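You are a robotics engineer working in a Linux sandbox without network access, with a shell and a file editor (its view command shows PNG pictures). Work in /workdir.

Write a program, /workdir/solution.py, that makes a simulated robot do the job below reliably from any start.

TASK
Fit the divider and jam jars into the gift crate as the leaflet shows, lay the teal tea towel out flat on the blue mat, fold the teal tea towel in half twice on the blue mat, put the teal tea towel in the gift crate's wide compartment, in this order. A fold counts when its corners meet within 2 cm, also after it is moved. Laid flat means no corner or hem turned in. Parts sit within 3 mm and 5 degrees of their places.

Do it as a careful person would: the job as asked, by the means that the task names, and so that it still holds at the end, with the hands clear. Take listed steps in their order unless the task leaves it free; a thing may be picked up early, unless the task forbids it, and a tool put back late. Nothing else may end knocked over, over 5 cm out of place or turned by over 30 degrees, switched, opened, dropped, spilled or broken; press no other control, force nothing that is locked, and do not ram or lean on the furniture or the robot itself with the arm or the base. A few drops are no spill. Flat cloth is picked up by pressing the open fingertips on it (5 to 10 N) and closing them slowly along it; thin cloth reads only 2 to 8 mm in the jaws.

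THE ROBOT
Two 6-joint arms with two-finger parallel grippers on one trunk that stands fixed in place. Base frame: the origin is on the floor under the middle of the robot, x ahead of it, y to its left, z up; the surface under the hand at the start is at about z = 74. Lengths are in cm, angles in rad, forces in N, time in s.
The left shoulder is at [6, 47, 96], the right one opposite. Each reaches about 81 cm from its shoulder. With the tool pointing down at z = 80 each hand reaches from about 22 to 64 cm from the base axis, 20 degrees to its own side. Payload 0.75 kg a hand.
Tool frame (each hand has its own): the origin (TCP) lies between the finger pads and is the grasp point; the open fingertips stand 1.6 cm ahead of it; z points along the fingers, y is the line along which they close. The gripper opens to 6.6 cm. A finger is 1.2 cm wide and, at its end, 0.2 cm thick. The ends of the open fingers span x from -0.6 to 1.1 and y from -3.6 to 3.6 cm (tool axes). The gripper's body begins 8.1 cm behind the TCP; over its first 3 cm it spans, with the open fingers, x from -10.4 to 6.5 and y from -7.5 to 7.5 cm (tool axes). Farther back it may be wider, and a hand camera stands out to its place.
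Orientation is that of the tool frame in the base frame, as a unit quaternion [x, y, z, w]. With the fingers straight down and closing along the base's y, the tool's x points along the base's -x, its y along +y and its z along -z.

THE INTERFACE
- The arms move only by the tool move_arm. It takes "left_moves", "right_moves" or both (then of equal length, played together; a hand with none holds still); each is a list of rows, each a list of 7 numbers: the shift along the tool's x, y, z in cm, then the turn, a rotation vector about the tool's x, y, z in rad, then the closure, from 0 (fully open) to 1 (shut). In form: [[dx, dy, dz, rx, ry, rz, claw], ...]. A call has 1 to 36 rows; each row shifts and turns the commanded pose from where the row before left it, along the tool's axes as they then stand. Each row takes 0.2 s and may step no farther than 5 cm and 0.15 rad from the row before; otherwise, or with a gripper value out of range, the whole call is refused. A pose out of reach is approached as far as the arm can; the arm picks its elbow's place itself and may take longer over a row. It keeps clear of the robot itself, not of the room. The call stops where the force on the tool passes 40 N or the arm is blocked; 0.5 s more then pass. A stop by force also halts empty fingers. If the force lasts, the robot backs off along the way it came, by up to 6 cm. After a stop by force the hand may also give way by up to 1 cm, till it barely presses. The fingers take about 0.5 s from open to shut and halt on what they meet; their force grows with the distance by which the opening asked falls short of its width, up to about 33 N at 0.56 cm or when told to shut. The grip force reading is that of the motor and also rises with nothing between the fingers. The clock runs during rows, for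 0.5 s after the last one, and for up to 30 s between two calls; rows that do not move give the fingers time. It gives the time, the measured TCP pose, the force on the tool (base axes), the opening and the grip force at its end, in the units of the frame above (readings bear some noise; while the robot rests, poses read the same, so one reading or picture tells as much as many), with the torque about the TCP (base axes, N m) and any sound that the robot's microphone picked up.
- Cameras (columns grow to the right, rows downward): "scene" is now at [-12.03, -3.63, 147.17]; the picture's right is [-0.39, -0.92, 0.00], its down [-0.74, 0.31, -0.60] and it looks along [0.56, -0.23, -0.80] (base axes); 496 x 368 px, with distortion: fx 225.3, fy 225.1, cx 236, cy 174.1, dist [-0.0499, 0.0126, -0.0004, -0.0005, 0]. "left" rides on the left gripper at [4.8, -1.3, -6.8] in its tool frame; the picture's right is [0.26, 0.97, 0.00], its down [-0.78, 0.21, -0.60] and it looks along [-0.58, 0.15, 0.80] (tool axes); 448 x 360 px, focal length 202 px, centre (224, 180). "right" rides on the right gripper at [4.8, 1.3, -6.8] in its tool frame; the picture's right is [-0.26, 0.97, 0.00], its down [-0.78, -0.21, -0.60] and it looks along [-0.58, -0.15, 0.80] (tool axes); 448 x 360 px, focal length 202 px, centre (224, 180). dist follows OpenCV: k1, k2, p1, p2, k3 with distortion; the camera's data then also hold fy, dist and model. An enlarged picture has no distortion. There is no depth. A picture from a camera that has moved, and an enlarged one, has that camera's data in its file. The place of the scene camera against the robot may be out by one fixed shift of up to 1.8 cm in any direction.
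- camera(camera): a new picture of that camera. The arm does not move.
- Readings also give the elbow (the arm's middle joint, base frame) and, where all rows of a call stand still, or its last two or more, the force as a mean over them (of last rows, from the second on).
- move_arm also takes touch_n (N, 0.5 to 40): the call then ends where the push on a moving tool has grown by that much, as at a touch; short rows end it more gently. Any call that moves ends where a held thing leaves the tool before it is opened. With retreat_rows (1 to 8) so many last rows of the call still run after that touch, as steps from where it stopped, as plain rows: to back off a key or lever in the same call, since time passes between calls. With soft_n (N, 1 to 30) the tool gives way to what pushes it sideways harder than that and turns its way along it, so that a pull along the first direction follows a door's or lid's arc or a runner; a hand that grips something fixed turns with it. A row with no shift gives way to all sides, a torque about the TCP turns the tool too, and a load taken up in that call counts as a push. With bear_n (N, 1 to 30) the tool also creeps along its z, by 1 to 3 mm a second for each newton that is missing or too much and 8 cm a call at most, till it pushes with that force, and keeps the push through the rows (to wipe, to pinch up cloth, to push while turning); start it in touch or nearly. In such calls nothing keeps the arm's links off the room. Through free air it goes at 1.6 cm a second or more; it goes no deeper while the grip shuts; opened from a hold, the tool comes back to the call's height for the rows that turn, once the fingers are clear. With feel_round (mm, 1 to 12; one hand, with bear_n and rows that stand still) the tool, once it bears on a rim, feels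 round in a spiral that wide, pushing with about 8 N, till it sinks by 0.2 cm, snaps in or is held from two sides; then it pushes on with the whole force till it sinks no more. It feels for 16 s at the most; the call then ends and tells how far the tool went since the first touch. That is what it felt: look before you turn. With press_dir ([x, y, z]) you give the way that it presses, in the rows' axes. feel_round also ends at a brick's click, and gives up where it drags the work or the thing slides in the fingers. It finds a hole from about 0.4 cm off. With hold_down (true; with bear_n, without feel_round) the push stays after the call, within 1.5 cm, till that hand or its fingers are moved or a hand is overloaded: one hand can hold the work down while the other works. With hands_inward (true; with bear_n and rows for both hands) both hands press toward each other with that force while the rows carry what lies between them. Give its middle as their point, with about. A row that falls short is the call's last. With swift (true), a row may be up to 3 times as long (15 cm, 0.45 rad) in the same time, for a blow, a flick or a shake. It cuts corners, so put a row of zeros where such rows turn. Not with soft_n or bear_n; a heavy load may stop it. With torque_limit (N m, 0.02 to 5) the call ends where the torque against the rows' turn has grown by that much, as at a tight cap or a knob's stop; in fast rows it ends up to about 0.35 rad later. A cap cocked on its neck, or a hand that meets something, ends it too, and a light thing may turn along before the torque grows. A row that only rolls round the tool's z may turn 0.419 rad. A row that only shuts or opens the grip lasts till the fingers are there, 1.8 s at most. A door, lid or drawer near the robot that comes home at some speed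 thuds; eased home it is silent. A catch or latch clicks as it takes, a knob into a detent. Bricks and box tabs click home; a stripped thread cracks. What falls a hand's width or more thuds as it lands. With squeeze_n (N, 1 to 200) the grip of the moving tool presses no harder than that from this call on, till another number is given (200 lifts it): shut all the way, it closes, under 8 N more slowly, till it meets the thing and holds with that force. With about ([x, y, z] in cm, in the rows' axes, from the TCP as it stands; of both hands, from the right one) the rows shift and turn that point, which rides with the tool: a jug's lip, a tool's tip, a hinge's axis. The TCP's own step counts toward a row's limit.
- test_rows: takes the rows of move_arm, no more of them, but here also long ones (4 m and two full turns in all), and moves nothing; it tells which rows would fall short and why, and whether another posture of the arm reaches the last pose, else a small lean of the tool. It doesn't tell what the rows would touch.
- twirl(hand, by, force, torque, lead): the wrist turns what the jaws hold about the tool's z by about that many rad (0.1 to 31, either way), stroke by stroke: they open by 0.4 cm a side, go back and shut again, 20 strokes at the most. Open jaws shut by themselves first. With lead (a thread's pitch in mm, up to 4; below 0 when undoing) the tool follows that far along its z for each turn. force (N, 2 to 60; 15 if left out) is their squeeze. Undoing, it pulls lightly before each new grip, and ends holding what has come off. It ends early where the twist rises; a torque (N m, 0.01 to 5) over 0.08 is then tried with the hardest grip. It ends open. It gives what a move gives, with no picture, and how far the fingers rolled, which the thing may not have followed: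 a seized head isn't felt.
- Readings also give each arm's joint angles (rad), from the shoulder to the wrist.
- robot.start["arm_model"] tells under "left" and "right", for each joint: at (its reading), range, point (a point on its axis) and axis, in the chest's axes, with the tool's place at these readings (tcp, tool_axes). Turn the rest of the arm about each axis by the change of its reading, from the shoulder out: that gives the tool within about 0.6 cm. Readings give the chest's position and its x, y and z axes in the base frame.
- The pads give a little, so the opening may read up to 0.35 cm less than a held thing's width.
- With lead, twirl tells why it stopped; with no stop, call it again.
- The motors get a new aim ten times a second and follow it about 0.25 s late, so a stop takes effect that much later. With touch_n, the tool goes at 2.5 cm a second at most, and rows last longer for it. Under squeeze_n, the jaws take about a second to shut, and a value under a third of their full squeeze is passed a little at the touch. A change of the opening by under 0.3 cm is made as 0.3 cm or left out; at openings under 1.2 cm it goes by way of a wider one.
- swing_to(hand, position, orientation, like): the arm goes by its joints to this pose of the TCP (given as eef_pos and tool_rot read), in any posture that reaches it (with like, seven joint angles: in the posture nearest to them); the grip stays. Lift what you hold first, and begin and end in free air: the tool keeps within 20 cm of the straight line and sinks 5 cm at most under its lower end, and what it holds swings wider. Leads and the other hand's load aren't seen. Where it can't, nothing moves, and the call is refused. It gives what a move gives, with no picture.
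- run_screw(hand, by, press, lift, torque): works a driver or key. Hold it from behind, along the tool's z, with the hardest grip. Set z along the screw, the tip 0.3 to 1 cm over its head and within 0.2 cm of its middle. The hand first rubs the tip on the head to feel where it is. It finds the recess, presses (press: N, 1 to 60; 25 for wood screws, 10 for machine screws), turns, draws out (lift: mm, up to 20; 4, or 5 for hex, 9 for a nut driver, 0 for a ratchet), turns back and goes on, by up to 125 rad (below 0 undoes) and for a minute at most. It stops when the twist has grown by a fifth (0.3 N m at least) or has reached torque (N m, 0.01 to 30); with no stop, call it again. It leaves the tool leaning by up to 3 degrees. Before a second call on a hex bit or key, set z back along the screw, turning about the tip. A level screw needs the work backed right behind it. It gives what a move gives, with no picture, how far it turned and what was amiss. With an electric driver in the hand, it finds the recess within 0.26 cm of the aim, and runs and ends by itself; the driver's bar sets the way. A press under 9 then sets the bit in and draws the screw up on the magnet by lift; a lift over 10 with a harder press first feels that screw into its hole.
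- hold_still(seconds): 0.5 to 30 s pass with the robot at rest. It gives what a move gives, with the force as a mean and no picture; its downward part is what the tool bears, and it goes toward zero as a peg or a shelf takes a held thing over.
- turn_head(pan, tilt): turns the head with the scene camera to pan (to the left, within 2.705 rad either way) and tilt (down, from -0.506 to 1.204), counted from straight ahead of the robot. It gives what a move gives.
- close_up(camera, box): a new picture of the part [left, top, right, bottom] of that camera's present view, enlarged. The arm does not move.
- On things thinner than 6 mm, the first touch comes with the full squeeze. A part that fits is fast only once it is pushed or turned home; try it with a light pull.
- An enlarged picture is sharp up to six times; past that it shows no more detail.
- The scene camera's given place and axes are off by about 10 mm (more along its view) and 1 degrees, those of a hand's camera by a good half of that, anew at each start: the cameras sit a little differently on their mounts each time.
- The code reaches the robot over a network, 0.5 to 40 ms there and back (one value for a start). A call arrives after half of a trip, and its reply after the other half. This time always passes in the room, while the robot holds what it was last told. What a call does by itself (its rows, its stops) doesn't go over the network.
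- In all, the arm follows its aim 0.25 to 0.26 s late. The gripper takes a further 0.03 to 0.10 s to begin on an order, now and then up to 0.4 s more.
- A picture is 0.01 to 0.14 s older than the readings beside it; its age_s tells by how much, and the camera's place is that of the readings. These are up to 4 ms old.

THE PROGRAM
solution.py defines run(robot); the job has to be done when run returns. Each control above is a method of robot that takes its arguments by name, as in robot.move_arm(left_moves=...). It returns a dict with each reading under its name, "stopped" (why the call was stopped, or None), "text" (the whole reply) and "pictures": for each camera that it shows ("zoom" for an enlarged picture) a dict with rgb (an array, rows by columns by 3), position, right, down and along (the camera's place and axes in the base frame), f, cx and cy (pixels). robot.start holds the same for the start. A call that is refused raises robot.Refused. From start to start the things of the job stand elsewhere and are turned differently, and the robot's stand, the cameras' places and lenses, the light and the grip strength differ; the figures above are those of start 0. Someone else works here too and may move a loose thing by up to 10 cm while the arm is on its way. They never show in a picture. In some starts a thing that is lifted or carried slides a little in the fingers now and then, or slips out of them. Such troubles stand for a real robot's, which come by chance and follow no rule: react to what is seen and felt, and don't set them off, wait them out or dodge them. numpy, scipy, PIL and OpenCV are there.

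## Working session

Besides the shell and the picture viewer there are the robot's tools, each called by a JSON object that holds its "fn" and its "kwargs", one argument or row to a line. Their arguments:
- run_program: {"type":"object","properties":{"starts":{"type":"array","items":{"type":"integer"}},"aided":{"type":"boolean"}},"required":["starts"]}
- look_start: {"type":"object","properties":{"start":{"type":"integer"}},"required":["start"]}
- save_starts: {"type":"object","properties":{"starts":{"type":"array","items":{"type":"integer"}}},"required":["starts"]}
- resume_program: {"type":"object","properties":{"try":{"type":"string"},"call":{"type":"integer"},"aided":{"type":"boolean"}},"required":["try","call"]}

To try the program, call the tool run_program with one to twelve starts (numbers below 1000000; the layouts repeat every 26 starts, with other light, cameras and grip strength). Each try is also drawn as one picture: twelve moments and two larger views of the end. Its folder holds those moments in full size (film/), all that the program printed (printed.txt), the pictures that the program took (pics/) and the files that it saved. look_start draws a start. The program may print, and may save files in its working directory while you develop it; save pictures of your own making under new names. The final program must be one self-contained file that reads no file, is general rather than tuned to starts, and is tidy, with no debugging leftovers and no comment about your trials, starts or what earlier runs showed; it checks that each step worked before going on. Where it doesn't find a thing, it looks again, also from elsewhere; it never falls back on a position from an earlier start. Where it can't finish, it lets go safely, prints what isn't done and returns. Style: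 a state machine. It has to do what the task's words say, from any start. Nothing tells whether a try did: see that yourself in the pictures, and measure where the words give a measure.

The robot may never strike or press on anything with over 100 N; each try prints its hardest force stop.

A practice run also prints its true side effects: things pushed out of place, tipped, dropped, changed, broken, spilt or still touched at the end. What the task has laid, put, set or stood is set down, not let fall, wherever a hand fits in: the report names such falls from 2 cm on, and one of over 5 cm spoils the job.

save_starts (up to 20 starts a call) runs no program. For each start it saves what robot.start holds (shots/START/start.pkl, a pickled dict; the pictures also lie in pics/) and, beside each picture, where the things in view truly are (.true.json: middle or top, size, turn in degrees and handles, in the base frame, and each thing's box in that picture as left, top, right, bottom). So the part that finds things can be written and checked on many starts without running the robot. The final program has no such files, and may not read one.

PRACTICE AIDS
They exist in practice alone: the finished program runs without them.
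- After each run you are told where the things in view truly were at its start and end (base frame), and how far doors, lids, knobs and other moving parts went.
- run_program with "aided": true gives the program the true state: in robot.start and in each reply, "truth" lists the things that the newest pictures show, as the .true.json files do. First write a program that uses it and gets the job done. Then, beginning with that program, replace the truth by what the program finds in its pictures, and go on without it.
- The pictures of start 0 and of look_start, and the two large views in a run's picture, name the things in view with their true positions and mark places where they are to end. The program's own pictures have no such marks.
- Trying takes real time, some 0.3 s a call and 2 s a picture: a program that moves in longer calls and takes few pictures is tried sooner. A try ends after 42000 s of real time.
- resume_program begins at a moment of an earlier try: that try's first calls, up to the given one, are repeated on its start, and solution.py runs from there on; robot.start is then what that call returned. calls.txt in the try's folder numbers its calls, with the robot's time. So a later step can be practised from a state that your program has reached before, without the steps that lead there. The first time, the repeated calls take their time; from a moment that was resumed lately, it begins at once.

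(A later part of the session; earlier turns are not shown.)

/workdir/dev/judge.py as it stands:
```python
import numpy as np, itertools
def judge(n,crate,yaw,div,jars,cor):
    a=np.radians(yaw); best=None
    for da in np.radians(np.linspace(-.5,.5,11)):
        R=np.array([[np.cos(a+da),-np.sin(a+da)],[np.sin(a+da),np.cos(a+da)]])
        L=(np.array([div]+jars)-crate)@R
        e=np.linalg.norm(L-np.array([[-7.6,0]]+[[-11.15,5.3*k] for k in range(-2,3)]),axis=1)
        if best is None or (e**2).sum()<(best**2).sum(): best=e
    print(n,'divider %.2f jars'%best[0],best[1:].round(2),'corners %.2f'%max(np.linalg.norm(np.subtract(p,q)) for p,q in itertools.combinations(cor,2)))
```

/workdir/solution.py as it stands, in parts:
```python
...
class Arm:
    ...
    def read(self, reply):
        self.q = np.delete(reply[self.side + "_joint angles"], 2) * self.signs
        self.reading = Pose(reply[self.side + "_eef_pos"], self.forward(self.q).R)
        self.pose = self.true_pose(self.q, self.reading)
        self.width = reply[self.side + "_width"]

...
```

{"fn": "run_program", "kwargs": {
  "starts": [134,135,136,137,138,139,140,141,142,143,144,145]
}}

```text
start 134: the program ran to its end; ended at 540 s after 320 calls; force stops 0; side effects: none; picture: runs/282_start134/film.png
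truly, at the start (base frame, cm): crate divider middle [43.0, -48.0, 77.0], turned -90.0 degrees; strawberry jam jar middle [47.5, -59.8, 78.0], turned -90.0 degrees; quince jam jar middle [51.8, -53.3, 78.0], turned -90.0 degrees; gooseberry jam jar middle [38.5, -59.8, 78.0], turned -90.0 degrees; rhubarb jam jar middle [34.2, -53.3, 78.0], turned -90.0 degrees; blackberry jam jar middle [43.0, -53.3, 78.0], turned -90.0 degrees; teal tea towel middle [46.3, 22.7, 75.5], its own corners [[56.2, 7.4, 74.1], [67.2, 20.7, 74.1], [26.8, 22.4, 74.1], [35.0, 12.3, 74.1]], 37% lying open; blue mat top [45.0, -7.0, 74.0], turned -90.0 degrees; gift crate's wide compartment top [43.0, -54.1, 74.6], turned -90.0 degrees; gift crate middle [43.0, -50.5, 76.1], turned -90.0 degrees
truly, at the end (base frame, cm): crate divider middle [43.0, -42.8, 77.0], turned -90.0 degrees; strawberry jam jar middle [32.5, -39.0, 78.0], turned -90.0 degrees; quince jam jar middle [37.9, -39.2, 78.0], turned -90.0 degrees; gooseberry jam jar middle [43.1, -39.0, 78.0], turned -90.0 degrees; rhubarb jam jar middle [48.4, -39.0, 78.0], turned -89.0 degrees; blackberry jam jar middle [53.8, -39.2, 78.0], turned -90.0 degrees; teal tea towel middle [42.8, -53.7, 75.0], its own corners [[32.0, -46.5, 75.2], [31.7, -46.3, 75.0], [31.8, -46.2, 74.8], [31.9, -45.8, 74.7]], 26% lying open; blue mat top [45.0, -7.0, 74.0], turned -90.0 degrees; gift crate's wide compartment top [43.1, -53.9, 74.6], turned -90.0 degrees; gift crate middle [43.1, -50.3, 76.1], turned -90.0 degrees
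Done.

start 135: the program ran to its end; ended at 514 s after 307 calls; force stops 0; side effects: none; picture: runs/282_start135/film.png
truly, at the start (base frame, cm): crate divider middle [48.3, -49.6, 77.0], turned -99.0 degrees; strawberry jam jar middle [50.9, -62.0, 78.0], turned -99.0 degrees; quince jam jar middle [56.1, -56.3, 78.0], turned -99.0 degrees; gooseberry jam jar middle [42.0, -60.6, 78.0], turned -99.0 degrees; rhubarb jam jar middle [38.8, -53.5, 78.0], turned -99.0 degrees; blackberry jam jar middle [47.5, -54.9, 78.0], turned -99.0 degrees; teal tea towel middle [44.6, 22.6, 75.5], its own corners [[52.3, 6.1, 74.1], [65.0, 17.6, 74.1], [25.3, 25.0, 74.1], [32.0, 13.9, 74.1]], 37% lying open; blue mat top [45.0, -7.0, 74.0], turned -90.0 degrees; gift crate's wide compartment top [47.3, -55.6, 74.6], turned -99.0 degrees; gift crate middle [47.9, -52.1, 76.1], turned -99.0 degrees
truly, at the end (base frame, cm): crate divider middle [48.9, -44.4, 77.0], turned -99.0 degrees; strawberry jam jar middle [39.0, -39.2, 78.0], turned -99.0 degrees; quince jam jar middle [44.4, -40.1, 78.0], turned -99.0 degrees; gooseberry jam jar middle [49.5, -40.8, 78.0], turned -99.0 degrees; rhubarb jam jar middle [54.7, -41.6, 78.0], turned -99.0 degrees; blackberry jam jar middle [60.1, -42.4, 78.0], turned -99.0 degrees; teal tea towel middle [48.0, -55.2, 75.0], its own corners [[38.3, -46.7, 75.2], [37.9, -46.7, 75.0], [37.8, -46.7, 74.8], [38.2, -46.1, 74.7]], 26% lying open; blue mat top [45.0, -7.0, 74.0], turned -90.0 degrees; gift crate's wide compartment top [47.3, -55.4, 74.6], turned -99.0 degrees; gift crate middle [47.8, -51.9, 76.1], turned -99.0 degrees
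Done.

start 136: the program ran to its end; ended at 546 s after 325 calls; force stops 0; side effects: none; picture: runs/282_start136/film.png
truly, at the start (base frame, cm): crate divider middle [43.1, -50.1, 77.0], turned 58.0 degrees; strawberry jam jar middle [45.6, -37.7, 78.0], turned 58.0 degrees; quince jam jar middle [38.5, -40.9, 78.0], turned 58.0 degrees; gooseberry jam jar middle [53.2, -42.6, 78.0], turned 58.0 degrees; rhubarb jam jar middle [53.3, -50.4, 78.0], turned 58.0 degrees; blackberry jam jar middle [45.9, -45.6, 78.0], turned 58.0 degrees; teal tea towel middle [46.9, 21.2, 75.5], its own corners [[56.6, 5.7, 74.1], [67.7, 18.8, 74.1], [27.4, 21.1, 74.1], [35.4, 11.0, 74.1]], 37% lying open; blue mat top [45.0, -7.0, 74.0], turned -90.0 degrees; gift crate's wide compartment top [46.3, -45.0, 74.6], turned 58.0 degrees; gift crate middle [44.4, -48.0, 76.1], turned 58.0 degrees
truly, at the end (base frame, cm): crate divider middle [40.3, -54.6, 77.0], turned 57.0 degrees; strawberry jam jar middle [47.1, -63.4, 78.0], turned 58.0 degrees; quince jam jar middle [42.7, -60.5, 78.0], turned 58.0 degrees; gooseberry jam jar middle [38.2, -57.5, 78.0], turned 58.0 degrees; rhubarb jam jar middle [33.7, -54.7, 78.0], turned 58.0 degrees; blackberry jam jar middle [29.4, -51.8, 78.0], turned 58.0 degrees; teal tea towel middle [45.6, -45.8, 75.3], its own corners [[51.9, -57.0, 75.2], [51.9, -57.2, 75.0], [51.9, -57.3, 74.9], [51.7, -57.2, 74.7]], 25% lying open; blue mat top [45.0, -7.0, 74.0], turned -90.0 degrees; gift crate's wide compartment top [46.2, -45.2, 74.6], turned 57.0 degrees; gift crate middle [44.2, -48.2, 76.1], turned 57.0 degrees
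Done.

start 137: the program ran to its end; ended at 586 s after 341 calls; force stops 0; side effects: none; picture: runs/282_start137/film.png
truly, at the start (base frame, cm): crate divider middle [53.8, -39.8, 77.0], turned -86.0 degrees; strawberry jam jar middle [59.1, -51.3, 78.0], turned -86.0 degrees; quince jam jar middle [63.0, -44.5, 78.0], turned -86.0 degrees; gooseberry jam jar middle [50.2, -51.9, 78.0], turned -86.0 degrees; rhubarb jam jar middle [45.4, -45.7, 78.0], turned -86.0 degrees; blackberry jam jar middle [54.2, -45.1, 78.0], turned -86.0 degrees; teal tea towel middle [40.3, 27.7, 75.4], its own corners [[51.6, 13.1, 74.1], [61.3, 27.3, 74.1], [20.9, 25.6, 74.1], [29.0, 16.1, 74.1]], 37% lying open; blue mat top [45.0, 3.0, 74.0], turned -90.0 degrees; gift crate's wide compartment top [54.2, -45.9, 74.6], turned -86.0 degrees; gift crate middle [54.0, -42.3, 76.1], turned -86.0 degrees
truly, at the end (base frame, cm): crate divider middle [53.4, -34.8, 77.0], turned -86.0 degrees; strawberry jam jar middle [42.7, -31.9, 78.0], turned -86.0 degrees; quince jam jar middle [47.9, -31.6, 78.0], turned -86.0 degrees; gooseberry jam jar middle [53.2, -31.2, 78.0], turned -86.0 degrees; rhubarb jam jar middle [58.5, -30.7, 78.0], turned -86.0 degrees; blackberry jam jar middle [63.8, -30.4, 78.0], turned -86.0 degrees; teal tea towel middle [54.6, -45.9, 75.0], its own corners [[43.3, -39.7, 75.2], [42.7, -39.7, 75.0], [42.5, -40.0, 74.8], [43.0, -39.3, 74.7]], 26% lying open; blue mat top [45.0, 3.0, 74.0], turned -90.0 degrees; gift crate's wide compartment top [54.2, -45.9, 74.6], turned -86.0 degrees; gift crate middle [53.9, -42.3, 76.1], turned -86.0 degrees
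place_divider: a part slipped out of the fingers
Done.

start 138: the program ran to its end; ended at 608 s after 363 calls; force stops 0; side effects: none; picture: runs/282_start138/film.png
truly, at the start (base frame, cm): crate divider middle [49.7, -43.9, 77.0], turned -175.0 degrees; strawberry jam jar middle [38.3, -49.3, 78.0], turned -175.0 degrees; quince jam jar middle [45.1, -53.1, 78.0], turned -175.0 degrees; gooseberry jam jar middle [37.6, -40.4, 78.0], turned -175.0 degrees; rhubarb jam jar middle [43.7, -35.6, 78.0], turned -175.0 degrees; blackberry jam jar middle [44.4, -44.3, 78.0], turned -175.0 degrees; teal tea towel middle [45.0, 18.0, 75.5], its own corners [[56.9, 4.2, 74.1], [66.0, 18.7, 74.1], [25.8, 15.1, 74.1], [35.2, 6.3, 74.1]], 37% lying open; blue mat top [45.0, -7.0, 74.0], turned -90.0 degrees; gift crate's wide compartment top [43.6, -44.4, 74.6], turned -175.0 degrees; gift crate middle [47.2, -44.1, 76.1], turned -175.0 degrees
truly, at the end (base frame, cm): crate divider middle [55.3, -43.5, 77.0], turned -176.0 degrees; strawberry jam jar middle [58.0, -32.8, 78.0], turned -175.0 degrees; quince jam jar middle [58.5, -38.2, 78.0], turned -176.0 degrees; gooseberry jam jar middle [58.8, -43.3, 78.0], turned -176.0 degrees; rhubarb jam jar middle [59.2, -48.6, 78.0], turned -176.0 degrees; blackberry jam jar middle [59.7, -53.8, 78.0], turned -176.0 degrees; teal tea towel middle [43.8, -44.4, 74.9], its own corners [[38.0, -55.9, 75.1], [37.8, -56.5, 74.9], [37.1, -55.6, 74.9], [36.6, -55.7, 74.7]], 26% lying open; blue mat top [45.0, -7.0, 74.0], turned -90.0 degrees; gift crate's wide compartment top [44.1, -44.5, 74.6], turned -176.0 degrees; gift crate middle [47.7, -44.2, 76.1], turned -176.0 degrees
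Done.

start 139: the program ran to its end; ended at 488 s after 282 calls; force stops 0; side effects: none; picture: runs/282_start139/film.png
truly, at the start (base frame, cm): crate divider middle [49.2, -46.9, 77.0], turned 24.0 degrees; strawberry jam jar middle [58.2, -38.0, 78.0], turned 24.0 degrees; quince jam jar middle [50.5, -36.7, 78.0], turned 24.0 degrees; gooseberry jam jar middle [61.8, -46.2, 78.0], turned 24.0 degrees; rhubarb jam jar middle [57.6, -52.8, 78.0], turned 24.0 degrees; blackberry jam jar middle [54.1, -44.8, 78.0], turned 24.0 degrees; teal tea towel middle [41.4, 19.9, 75.4], its own corners [[53.7, 6.3, 74.1], [62.3, 21.1, 74.1], [22.2, 16.3, 74.1], [31.5, 7.5, 74.1]], 37% lying open; blue mat top [45.0, -7.0, 74.0], turned -90.0 degrees; gift crate's wide compartment top [54.8, -44.5, 74.6], turned 24.0 degrees; gift crate middle [51.5, -45.9, 76.1], turned 24.0 degrees
truly, at the end (base frame, cm): crate divider middle [44.1, -49.1, 77.0], turned 24.0 degrees; strawberry jam jar middle [45.1, -60.3, 78.0], turned 24.0 degrees; quince jam jar middle [43.1, -55.4, 78.0], turned 23.0 degrees; gooseberry jam jar middle [40.9, -50.4, 78.0], turned 24.0 degrees; rhubarb jam jar middle [38.6, -45.7, 78.0], turned 24.0 degrees; blackberry jam jar middle [36.6, -40.8, 78.0], turned 24.0 degrees; teal tea towel middle [53.8, -45.3, 74.9], its own corners [[51.3, -57.8, 75.1], [51.5, -58.3, 74.9], [51.7, -58.4, 74.9], [51.6, -58.5, 74.7]], 26% lying open; blue mat top [45.0, -7.0, 74.0], turned -90.0 degrees; gift crate's wide compartment top [54.3, -44.6, 74.6], turned 24.0 degrees; gift crate middle [51.0, -46.0, 76.1], turned 24.0 degrees
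Done.

start 140: the program ran to its end; ended at 599 s after 353 calls; force stops 0; side effects: none; picture: runs/282_start140/film.png
truly, at the start (base frame, cm): crate divider middle [47.2, -48.4, 77.0], turned 140.0 degrees; strawberry jam jar middle [35.3, -44.3, 78.0], turned 140.0 degrees; quince jam jar middle [37.5, -51.7, 78.0], turned 140.0 degrees; gooseberry jam jar middle [41.1, -37.4, 78.0], turned 140.0 degrees; rhubarb jam jar middle [48.8, -38.3, 78.0], turned 140.0 degrees; blackberry jam jar middle [43.2, -45.0, 78.0], turned 140.0 degrees; teal tea towel middle [44.0, 22.9, 75.5], its own corners [[47.5, 5.0, 74.1], [62.6, 13.2, 74.1], [25.8, 29.9, 74.1], [29.7, 17.5, 74.1]], 37% lying open; blue mat top [45.0, -7.0, 74.0], turned -90.0 degrees; gift crate's wide compartment top [42.6, -44.5, 74.6], turned 140.0 degrees; gift crate middle [45.3, -46.8, 76.1], turned 140.0 degrees
truly, at the end (base frame, cm): crate divider middle [51.6, -51.9, 77.0], turned 140.0 degrees; strawberry jam jar middle [61.1, -46.1, 78.0], turned 140.0 degrees; quince jam jar middle [57.7, -50.2, 78.0], turned 140.0 degrees; gooseberry jam jar middle [54.4, -54.2, 78.0], turned 140.0 degrees; rhubarb jam jar middle [50.9, -58.3, 78.0], turned 140.0 degrees; blackberry jam jar middle [47.3, -62.3, 78.0], turned 139.0 degrees; teal tea towel middle [42.5, -44.4, 75.3], its own corners [[30.4, -48.4, 75.2], [30.5, -49.0, 75.0], [30.3, -49.0, 74.9], [30.1, -48.1, 74.7]], 25% lying open; blue mat top [45.0, -7.0, 74.0], turned -90.0 degrees; gift crate's wide compartment top [43.0, -44.7, 74.6], turned 140.0 degrees; gift crate middle [45.7, -47.0, 76.1], turned 140.0 degrees
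put_away: the towel is not in the fingers
Done.

start 141: the program ran to its end; ended at 548 s after 336 calls; force stops 0; side effects: none; picture: runs/282_start141/film.png
truly, at the start (base frame, cm): crate divider middle [51.4, -51.7, 77.0], turned 135.0 degrees; strawberry jam jar middle [39.8, -46.5, 78.0], turned 135.0 degrees; quince jam jar middle [41.4, -54.1, 78.0], turned 135.0 degrees; gooseberry jam jar middle [46.2, -40.1, 78.0], turned 135.0 degrees; rhubarb jam jar middle [53.8, -41.7, 78.0], turned 135.0 degrees; blackberry jam jar middle [47.6, -47.9, 78.0], turned 135.0 degrees; teal tea towel middle [46.0, 20.6, 75.5], its own corners [[58.5, 7.4, 74.1], [66.9, 22.3, 74.1], [26.9, 16.9, 74.1], [36.7, 8.5, 74.1]], 37% lying open; blue mat top [45.0, -7.0, 74.0], turned -90.0 degrees; gift crate's wide compartment top [47.1, -47.4, 74.6], turned 135.0 degrees; gift crate middle [49.6, -49.9, 76.1], turned 135.0 degrees
truly, at the end (base frame, cm): crate divider middle [55.5, -55.4, 77.0], turned 135.0 degrees; strawberry jam jar middle [65.2, -50.4, 78.0], turned 135.0 degrees; quince jam jar middle [61.8, -54.1, 78.0], turned 135.0 degrees; gooseberry jam jar middle [57.9, -58.0, 78.0], turned 135.0 degrees; rhubarb jam jar middle [54.3, -61.6, 78.0], turned 135.0 degrees; blackberry jam jar middle [50.4, -65.4, 78.0], turned 135.0 degrees; teal tea towel middle [47.7, -47.5, 75.0], its own corners [[35.1, -50.4, 75.2], [34.7, -50.6, 75.0], [34.7, -50.4, 74.8], [34.5, -49.7, 74.7]], 26% lying open; blue mat top [45.0, -7.0, 74.0], turned -90.0 degrees; gift crate's wide compartment top [47.5, -47.5, 74.6], turned 135.0 degrees; gift crate middle [50.0, -50.0, 76.1], turned 135.0 degrees
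Done.

start 142: the program ran to its end; ended at 513 s after 296 calls; force stops 0; side effects: none; picture: runs/282_start142/film.png
truly, at the start (base frame, cm): crate divider middle [45.8, -45.3, 77.0], turned -103.0 degrees; strawberry jam jar middle [47.7, -57.8, 78.0], turned -103.0 degrees; quince jam jar middle [53.3, -52.4, 78.0], turned -103.0 degrees; gooseberry jam jar middle [38.9, -55.8, 78.0], turned -103.0 degrees; rhubarb jam jar middle [36.1, -48.5, 78.0], turned -103.0 degrees; blackberry jam jar middle [44.7, -50.4, 78.0], turned -103.0 degrees; teal tea towel middle [48.3, 22.9, 75.5], its own corners [[52.8, 5.2, 74.1], [67.4, 14.2, 74.1], [29.7, 28.8, 74.1], [34.4, 16.7, 74.1]], 37% lying open; blue mat top [45.0, -7.0, 74.0], turned -90.0 degrees; gift crate's wide compartment top [44.5, -51.2, 74.6], turned -103.0 degrees; gift crate middle [45.3, -47.7, 76.1], turned -103.0 degrees
truly, at the end (base frame, cm): crate divider middle [46.9, -40.2, 77.0], turned -103.0 degrees; strawberry jam jar middle [37.6, -34.5, 78.0], turned -101.0 degrees; quince jam jar middle [42.6, -35.6, 78.0], turned -102.0 degrees; gooseberry jam jar middle [47.9, -36.7, 78.0], turned -100.0 degrees; rhubarb jam jar middle [53.0, -37.9, 78.0], turned -103.0 degrees; blackberry jam jar middle [58.3, -39.0, 78.0], turned -102.0 degrees; teal tea towel middle [46.9, -52.3, 75.5], its own corners [[55.8, -61.6, 75.7], [56.0, -61.7, 75.6], [56.0, -61.4, 74.7], [53.3, -58.6, 74.9]], 23% lying open; blue mat top [45.0, -7.0, 74.0], turned -90.0 degrees; gift crate's wide compartment top [44.6, -51.0, 74.6], turned -103.0 degrees; gift crate middle [45.4, -47.6, 76.1], turned -103.0 degrees
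Done.

start 143: the program ran to its end; ended at 513 s after 290 calls; force stops 0; side effects: none; picture: runs/282_start143/film.png
truly, at the start (base frame, cm): crate divider middle [54.7, -46.2, 77.0], turned -107.0 degrees; strawberry jam jar middle [55.6, -58.8, 78.0], turned -107.0 degrees; quince jam jar middle [61.6, -53.9, 78.0], turned -107.0 degrees; gooseberry jam jar middle [47.0, -56.2, 78.0], turned -107.0 degrees; rhubarb jam jar middle [44.8, -48.7, 78.0], turned -107.0 degrees; blackberry jam jar middle [53.2, -51.3, 78.0], turned -107.0 degrees; teal tea towel middle [46.6, 18.7, 75.5], its own corners [[54.0, 2.1, 74.1], [66.9, 13.4, 74.1], [27.3, 21.6, 74.1], [33.4, 10.0, 74.1]], 37% lying open; blue mat top [45.0, -7.0, 74.0], turned -90.0 degrees; gift crate's wide compartment top [53.0, -52.0, 74.6], turned -107.0 degrees; gift crate middle [54.0, -48.6, 76.1], turned -107.0 degrees
truly, at the end (base frame, cm): crate divider middle [56.5, -41.3, 77.0], turned -107.0 degrees; strawberry jam jar middle [47.4, -34.7, 78.0], turned -107.0 degrees; quince jam jar middle [52.4, -36.2, 78.0], turned -107.0 degrees; gooseberry jam jar middle [57.6, -37.8, 78.0], turned -107.0 degrees; rhubarb jam jar middle [62.6, -39.4, 78.0], turned -107.0 degrees; blackberry jam jar middle [67.7, -40.9, 78.0], turned -107.0 degrees; teal tea towel middle [52.2, -51.7, 75.0], its own corners [[60.4, -62.1, 75.2], [60.4, -62.1, 75.0], [60.4, -62.3, 74.9], [60.3, -62.2, 74.7]], 26% lying open; blue mat top [45.0, -7.0, 74.0], turned -90.0 degrees; gift crate's wide compartment top [53.1, -51.9, 74.6], turned -107.0 degrees; gift crate middle [54.2, -48.5, 76.1], turned -107.0 degrees
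Done.

start 144: the program ran to its end; ended at 513 s after 303 calls; force stops 0; side effects: none; picture: runs/282_start144/film.png
truly, at the start (base frame, cm): crate divider middle [44.6, -43.8, 77.0], turned -80.0 degrees; strawberry jam jar middle [51.0, -54.7, 78.0], turned -80.0 degrees; quince jam jar middle [54.1, -47.6, 78.0], turned -80.0 degrees; gooseberry jam jar middle [42.1, -56.2, 78.0], turned -80.0 degrees; rhubarb jam jar middle [36.8, -50.5, 78.0], turned -80.0 degrees; blackberry jam jar middle [45.5, -49.1, 78.0], turned -80.0 degrees; teal tea towel middle [41.7, 20.7, 75.5], its own corners [[52.9, 6.2, 74.1], [62.7, 20.2, 74.1], [22.3, 18.9, 74.1], [30.9, 9.3, 74.1]], 37% lying open; blue mat top [45.0, -7.0, 74.0], turned -90.0 degrees; gift crate's wide compartment top [45.6, -49.8, 74.6], turned -80.0 degrees; gift crate middle [45.0, -46.3, 76.1], turned -80.0 degrees
truly, at the end (base frame, cm): crate divider middle [44.2, -38.5, 77.0], turned -81.0 degrees; strawberry jam jar middle [33.2, -36.5, 78.0], turned -81.0 degrees; quince jam jar middle [38.4, -35.8, 78.0], turned -81.0 degrees; gooseberry jam jar middle [43.7, -34.9, 78.0], turned -81.0 degrees; rhubarb jam jar middle [48.9, -34.1, 78.0], turned -81.0 degrees; blackberry jam jar middle [54.2, -33.3, 78.0], turned -81.0 degrees; teal tea towel middle [46.7, -49.4, 74.9], its own corners [[35.0, -43.7, 75.2], [34.6, -43.8, 75.0], [34.6, -43.9, 74.9], [34.6, -43.4, 74.7]], 26% lying open; blue mat top [45.0, -7.0, 74.0], turned -90.0 degrees; gift crate's wide compartment top [46.0, -49.4, 74.6], turned -81.0 degrees; gift crate middle [45.4, -45.9, 76.1], turned -81.0 degrees
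place_divider: a part slipped out of the fingers
Done.

start 145: the program ran to its end; ended at 590 s after 334 calls; force stops 0; side effects: none; picture: runs/282_start145/film.png
truly, at the start (base frame, cm): crate divider middle [51.0, -53.6, 77.0], turned 111.0 degrees; strawberry jam jar middle [42.5, -44.3, 78.0], turned 111.0 degrees; quince jam jar middle [40.9, -51.9, 78.0], turned 111.0 degrees; gooseberry jam jar middle [50.9, -41.0, 78.0], turned 111.0 degrees; rhubarb jam jar middle [57.3, -45.5, 78.0], turned 111.0 degrees; blackberry jam jar middle [49.1, -48.7, 78.0], turned 111.0 degrees; teal tea towel middle [47.2, 18.5, 75.5], its own corners [[54.6, 1.9, 74.1], [67.5, 13.2, 74.1], [27.9, 21.2, 74.1], [34.3, 10.1, 74.1]], 37% lying open; blue mat top [45.0, -7.0, 74.0], turned -90.0 degrees; gift crate's wide compartment top [48.8, -48.0, 74.6], turned 111.0 degrees; gift crate middle [50.1, -51.3, 76.1], turned 111.0 degrees
truly, at the end (base frame, cm): crate divider middle [53.3, -58.6, 77.0], turned 112.0 degrees; strawberry jam jar middle [64.4, -58.0, 78.0], turned 117.0 degrees; quince jam jar middle [59.6, -59.9, 78.0], turned 112.0 degrees; gooseberry jam jar middle [54.7, -61.9, 78.0], turned 112.0 degrees; rhubarb jam jar middle [49.6, -63.9, 78.0], turned 112.0 degrees; blackberry jam jar middle [44.6, -65.7, 78.0], turned 112.0 degrees; teal tea towel middle [49.2, -48.2, 75.0], its own corners [[36.0, -46.5, 75.1], [35.8, -45.8, 74.8], [36.5, -45.2, 74.9], [36.4, -45.1, 74.7]], 26% lying open; blue mat top [45.0, -7.0, 74.0], turned -90.0 degrees; gift crate's wide compartment top [49.1, -48.2, 74.6], turned 112.0 degrees; gift crate middle [50.4, -51.5, 76.1], turned 112.0 degrees
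Done.
```

```bash
cd /workdir && md5sum solution.py && cat > tmp/j282.py <<'E'
exec(open('/workdir/dev/judge.py').read())
judge(134,[43.1,-50.3],-90,[43.0,-42.8],[[32.5,-39.0],[37.9,-39.2],[43.1,-39.0],[48.4,-39.0],[53.8,-39.2]],[[32.0,-46.5,75.2],[31.7,-46.3,75.0],[31.8,-46.2,74.8],[31.9,-45.8,74.7]])
judge(135,[47.8,-51.9],-99,[48.9,-44.4],[[39.0,-39.2],[44.4,-40.1],[49.5,-40.8],[54.7,-41.6],[60.1,-42.4]],[[38.3,-46.7,75.2],[37.9,-46.7,75.0],[37.8,-46.7,74.8],[38.2,-46.1,74.7]])
judge(136,[44.2,-48.2],57,[40.3,-54.6],[[47.1,-63.4],[42.7,-60.5],[38.2,-57.5],[33.7,-54.7],[29.4,-51.8]],[[51.9,-57.0,75.2],[51.9,-57.2,75.0],[51.9,-57.3,74.9],[51.7,-57.2,74.7]])
judge(137,[53.9,-42.3],-86,[53.4,-34.8],[[42.7,-31.9],[47.9,-31.6],[53.2,-31.2],[58.5,-30.7],[63.8,-30.4]],[[43.3,-39.7,75.2],[42.7,-39.7,75.0],[42.5,-40.0,74.8],[43.0,-39.3,74.7]])
judge(138,[47.7,-44.2],-176,[55.3,-43.5],[[58.0,-32.8],[58.5,-38.2],[58.8,-43.3],[59.2,-48.6],[59.7,-53.8]],[[38.0,-55.9,75.1],[37.8,-56.5,74.9],[37.1,-55.6,74.9],[36.6,-55.7,74.7]])
judge(139,[51.0,-46.0],24,[44.1,-49.1],[[45.1,-60.3],[43.1,-55.4],[40.9,-50.4],[38.6,-45.7],[36.6,-40.8]],[[51.3,-57.8,75.1],[51.5,-58.3,74.9],[51.7,-58.4,74.9],[51.6,-58.5,74.7]])
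judge(140,[45.7,-47.0],140,[51.6,-51.9],[[61.1,-46.1],[57.7,-50.2],[54.4,-54.2],[50.9,-58.3],[47.3,-62.3]],[[30.4,-48.4,75.2],[30.5,-49.0,75.0],[30.3,-49.0,74.9],[30.1,-48.1,74.7]])
judge(141,[50.0,-50.0],135,[55.5,-55.4],[[65.2,-50.4],[61.8,-54.1],[57.9,-58.0],[54.3,-61.6],[50.4,-65.4]],[[35.1,-50.4,75.2],[34.7,-50.6,75.0],[34.7,-50.4,74.8],[34.5,-49.7,74.7]])
judge(142,[45.4,-47.6],-103,[46.9,-40.2],[[37.6,-34.5],[42.6,-35.6],[47.9,-36.7],[53.0,-37.9],[58.3,-39.0]],[[55.8,-61.6,75.7],[56.0,-61.7,75.6],[56.0,-61.4,74.7],[53.3,-58.6,74.9]])
judge(143,[54.2,-48.5],-107,[56.5,-41.3],[[47.4,-34.7],[52.4,-36.2],[57.6,-37.8],[62.6,-39.4],[67.7,-40.9]],[[60.4,-62.1,75.2],[60.4,-62.1,75.0],[60.4,-62.3,74.9],[60.3,-62.2,74.7]])
judge(144,[45.4,-45.9],-81,[44.2,-38.5],[[33.2,-36.5],[38.4,-35.8],[43.7,-34.9],[48.9,-34.1],[54.2,-33.3]],[[35.0,-43.7,75.2],[34.6,-43.8,75.0],[34.6,-43.9,74.9],[34.6,-43.4,74.7]])
judge(145,[50.4,-51.5],112,[53.3,-58.6],[[64.4,-58.0],[59.6,-59.9],[54.7,-61.9],[49.6,-63.9],[44.6,-65.7]],[[36.0,-46.5,75.1],[35.8,-45.8,74.8],[36.5,-45.2,74.9],[36.4,-45.1,74.7]])
E
python3 tmp/j282.py; ls runs/282_start142/pics | grep png | tail -16 | tr '\n' ' '; tail -42 runs/282_start142/calls.txt | tr '\n' ';'
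```

```text
72cde3f3dfae840e110fa8df94f67d8e  solution.py
134 divider 0.16 jars [0.12 0.09 0.16 0.17 0.06] corners 0.87
135 divider 0.06 jars [0.07 0.14 0.08 0.1  0.16] corners 0.79
136 divider 0.19 jars [0.1  0.07 0.09 0.05 0.16] corners 0.57
137 divider 0.08 jars [0.11 0.09 0.03 0.13 0.1 ] corners 0.94
138 divider 0.11 jars [0.05 0.19 0.03 0.03 0.11] corners 1.47
139 divider 0.04 jars [0.09 0.13 0.16 0.06 0.11] corners 0.86
140 divider 0.09 jars [0.05 0.09 0.17 0.11 0.1 ] corners 1.03
141 divider 0.12 jars [0.19 0.15 0.14 0.12 0.05] corners 1.05
142 divider 0.16 jars [0.15 0.07 0.07 0.03 0.13] corners 4.17
143 divider 0.07 jars [0.01 0.1  0.1  0.04 0.12] corners 0.52
144 divider 0.11 jars [0.02 0.1  0.03 0.04 0.08] corners 0.71
145 divider 0.09 jars [0.09 0.14 0.17 0.08 0.13] corners 1.51
275_zoom.png 278_zoom.png 283_zoom.png 289_zoom.png 294_zoom.png 295_zoom.png 298_zoom.png 303_zoom.png 304_zoom.png 306_zoom.png 307_zoom.png 309_zoom.png 325_zoom.png 335_zoom.png 336_zoom.png 337_zoom.png 255 419.5 s move_arm;256 419.5 s close_up;257 419.7 s close_up;258 424.3 s move_arm;259 424.3 s close_up;260 425.5 s move_arm;261 431.4 s move_arm;262 432.2 s swing_to;263 437.2 s move_arm;264 437.2 s close_up;265 437.4 s close_up;266 438.3 s move_arm;267 438.4 s close_up;268 438.4 s close_up;269 443.1 s move_arm;270 443.1 s close_up;271 444.1 s move_arm;272 447.8 s move_arm;273 448.6 s swing_to;274 452.9 s move_arm;275 457.2 s move_arm;276 458.4 s move_arm;277 460.5 s move_arm;278 464.9 s move_arm;279 466.8 s move_arm;280 470.1 s move_arm;281 470.9 s swing_to;282 475.9 s move_arm;283 480.1 s move_arm;284 480.1 s close_up;285 487.9 s move_arm;286 492.6 s move_arm;287 494.6 s hold_still;288 502.2 s move_arm;289 503.7 s move_arm;290 506.5 s move_arm;291 510.8 s move_arm;292 511.7 s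 move_arm;293 511.8 s close_up;294 511.8 s close_up;295 512.2 s close_up;296 513.2 s move_arm;
```

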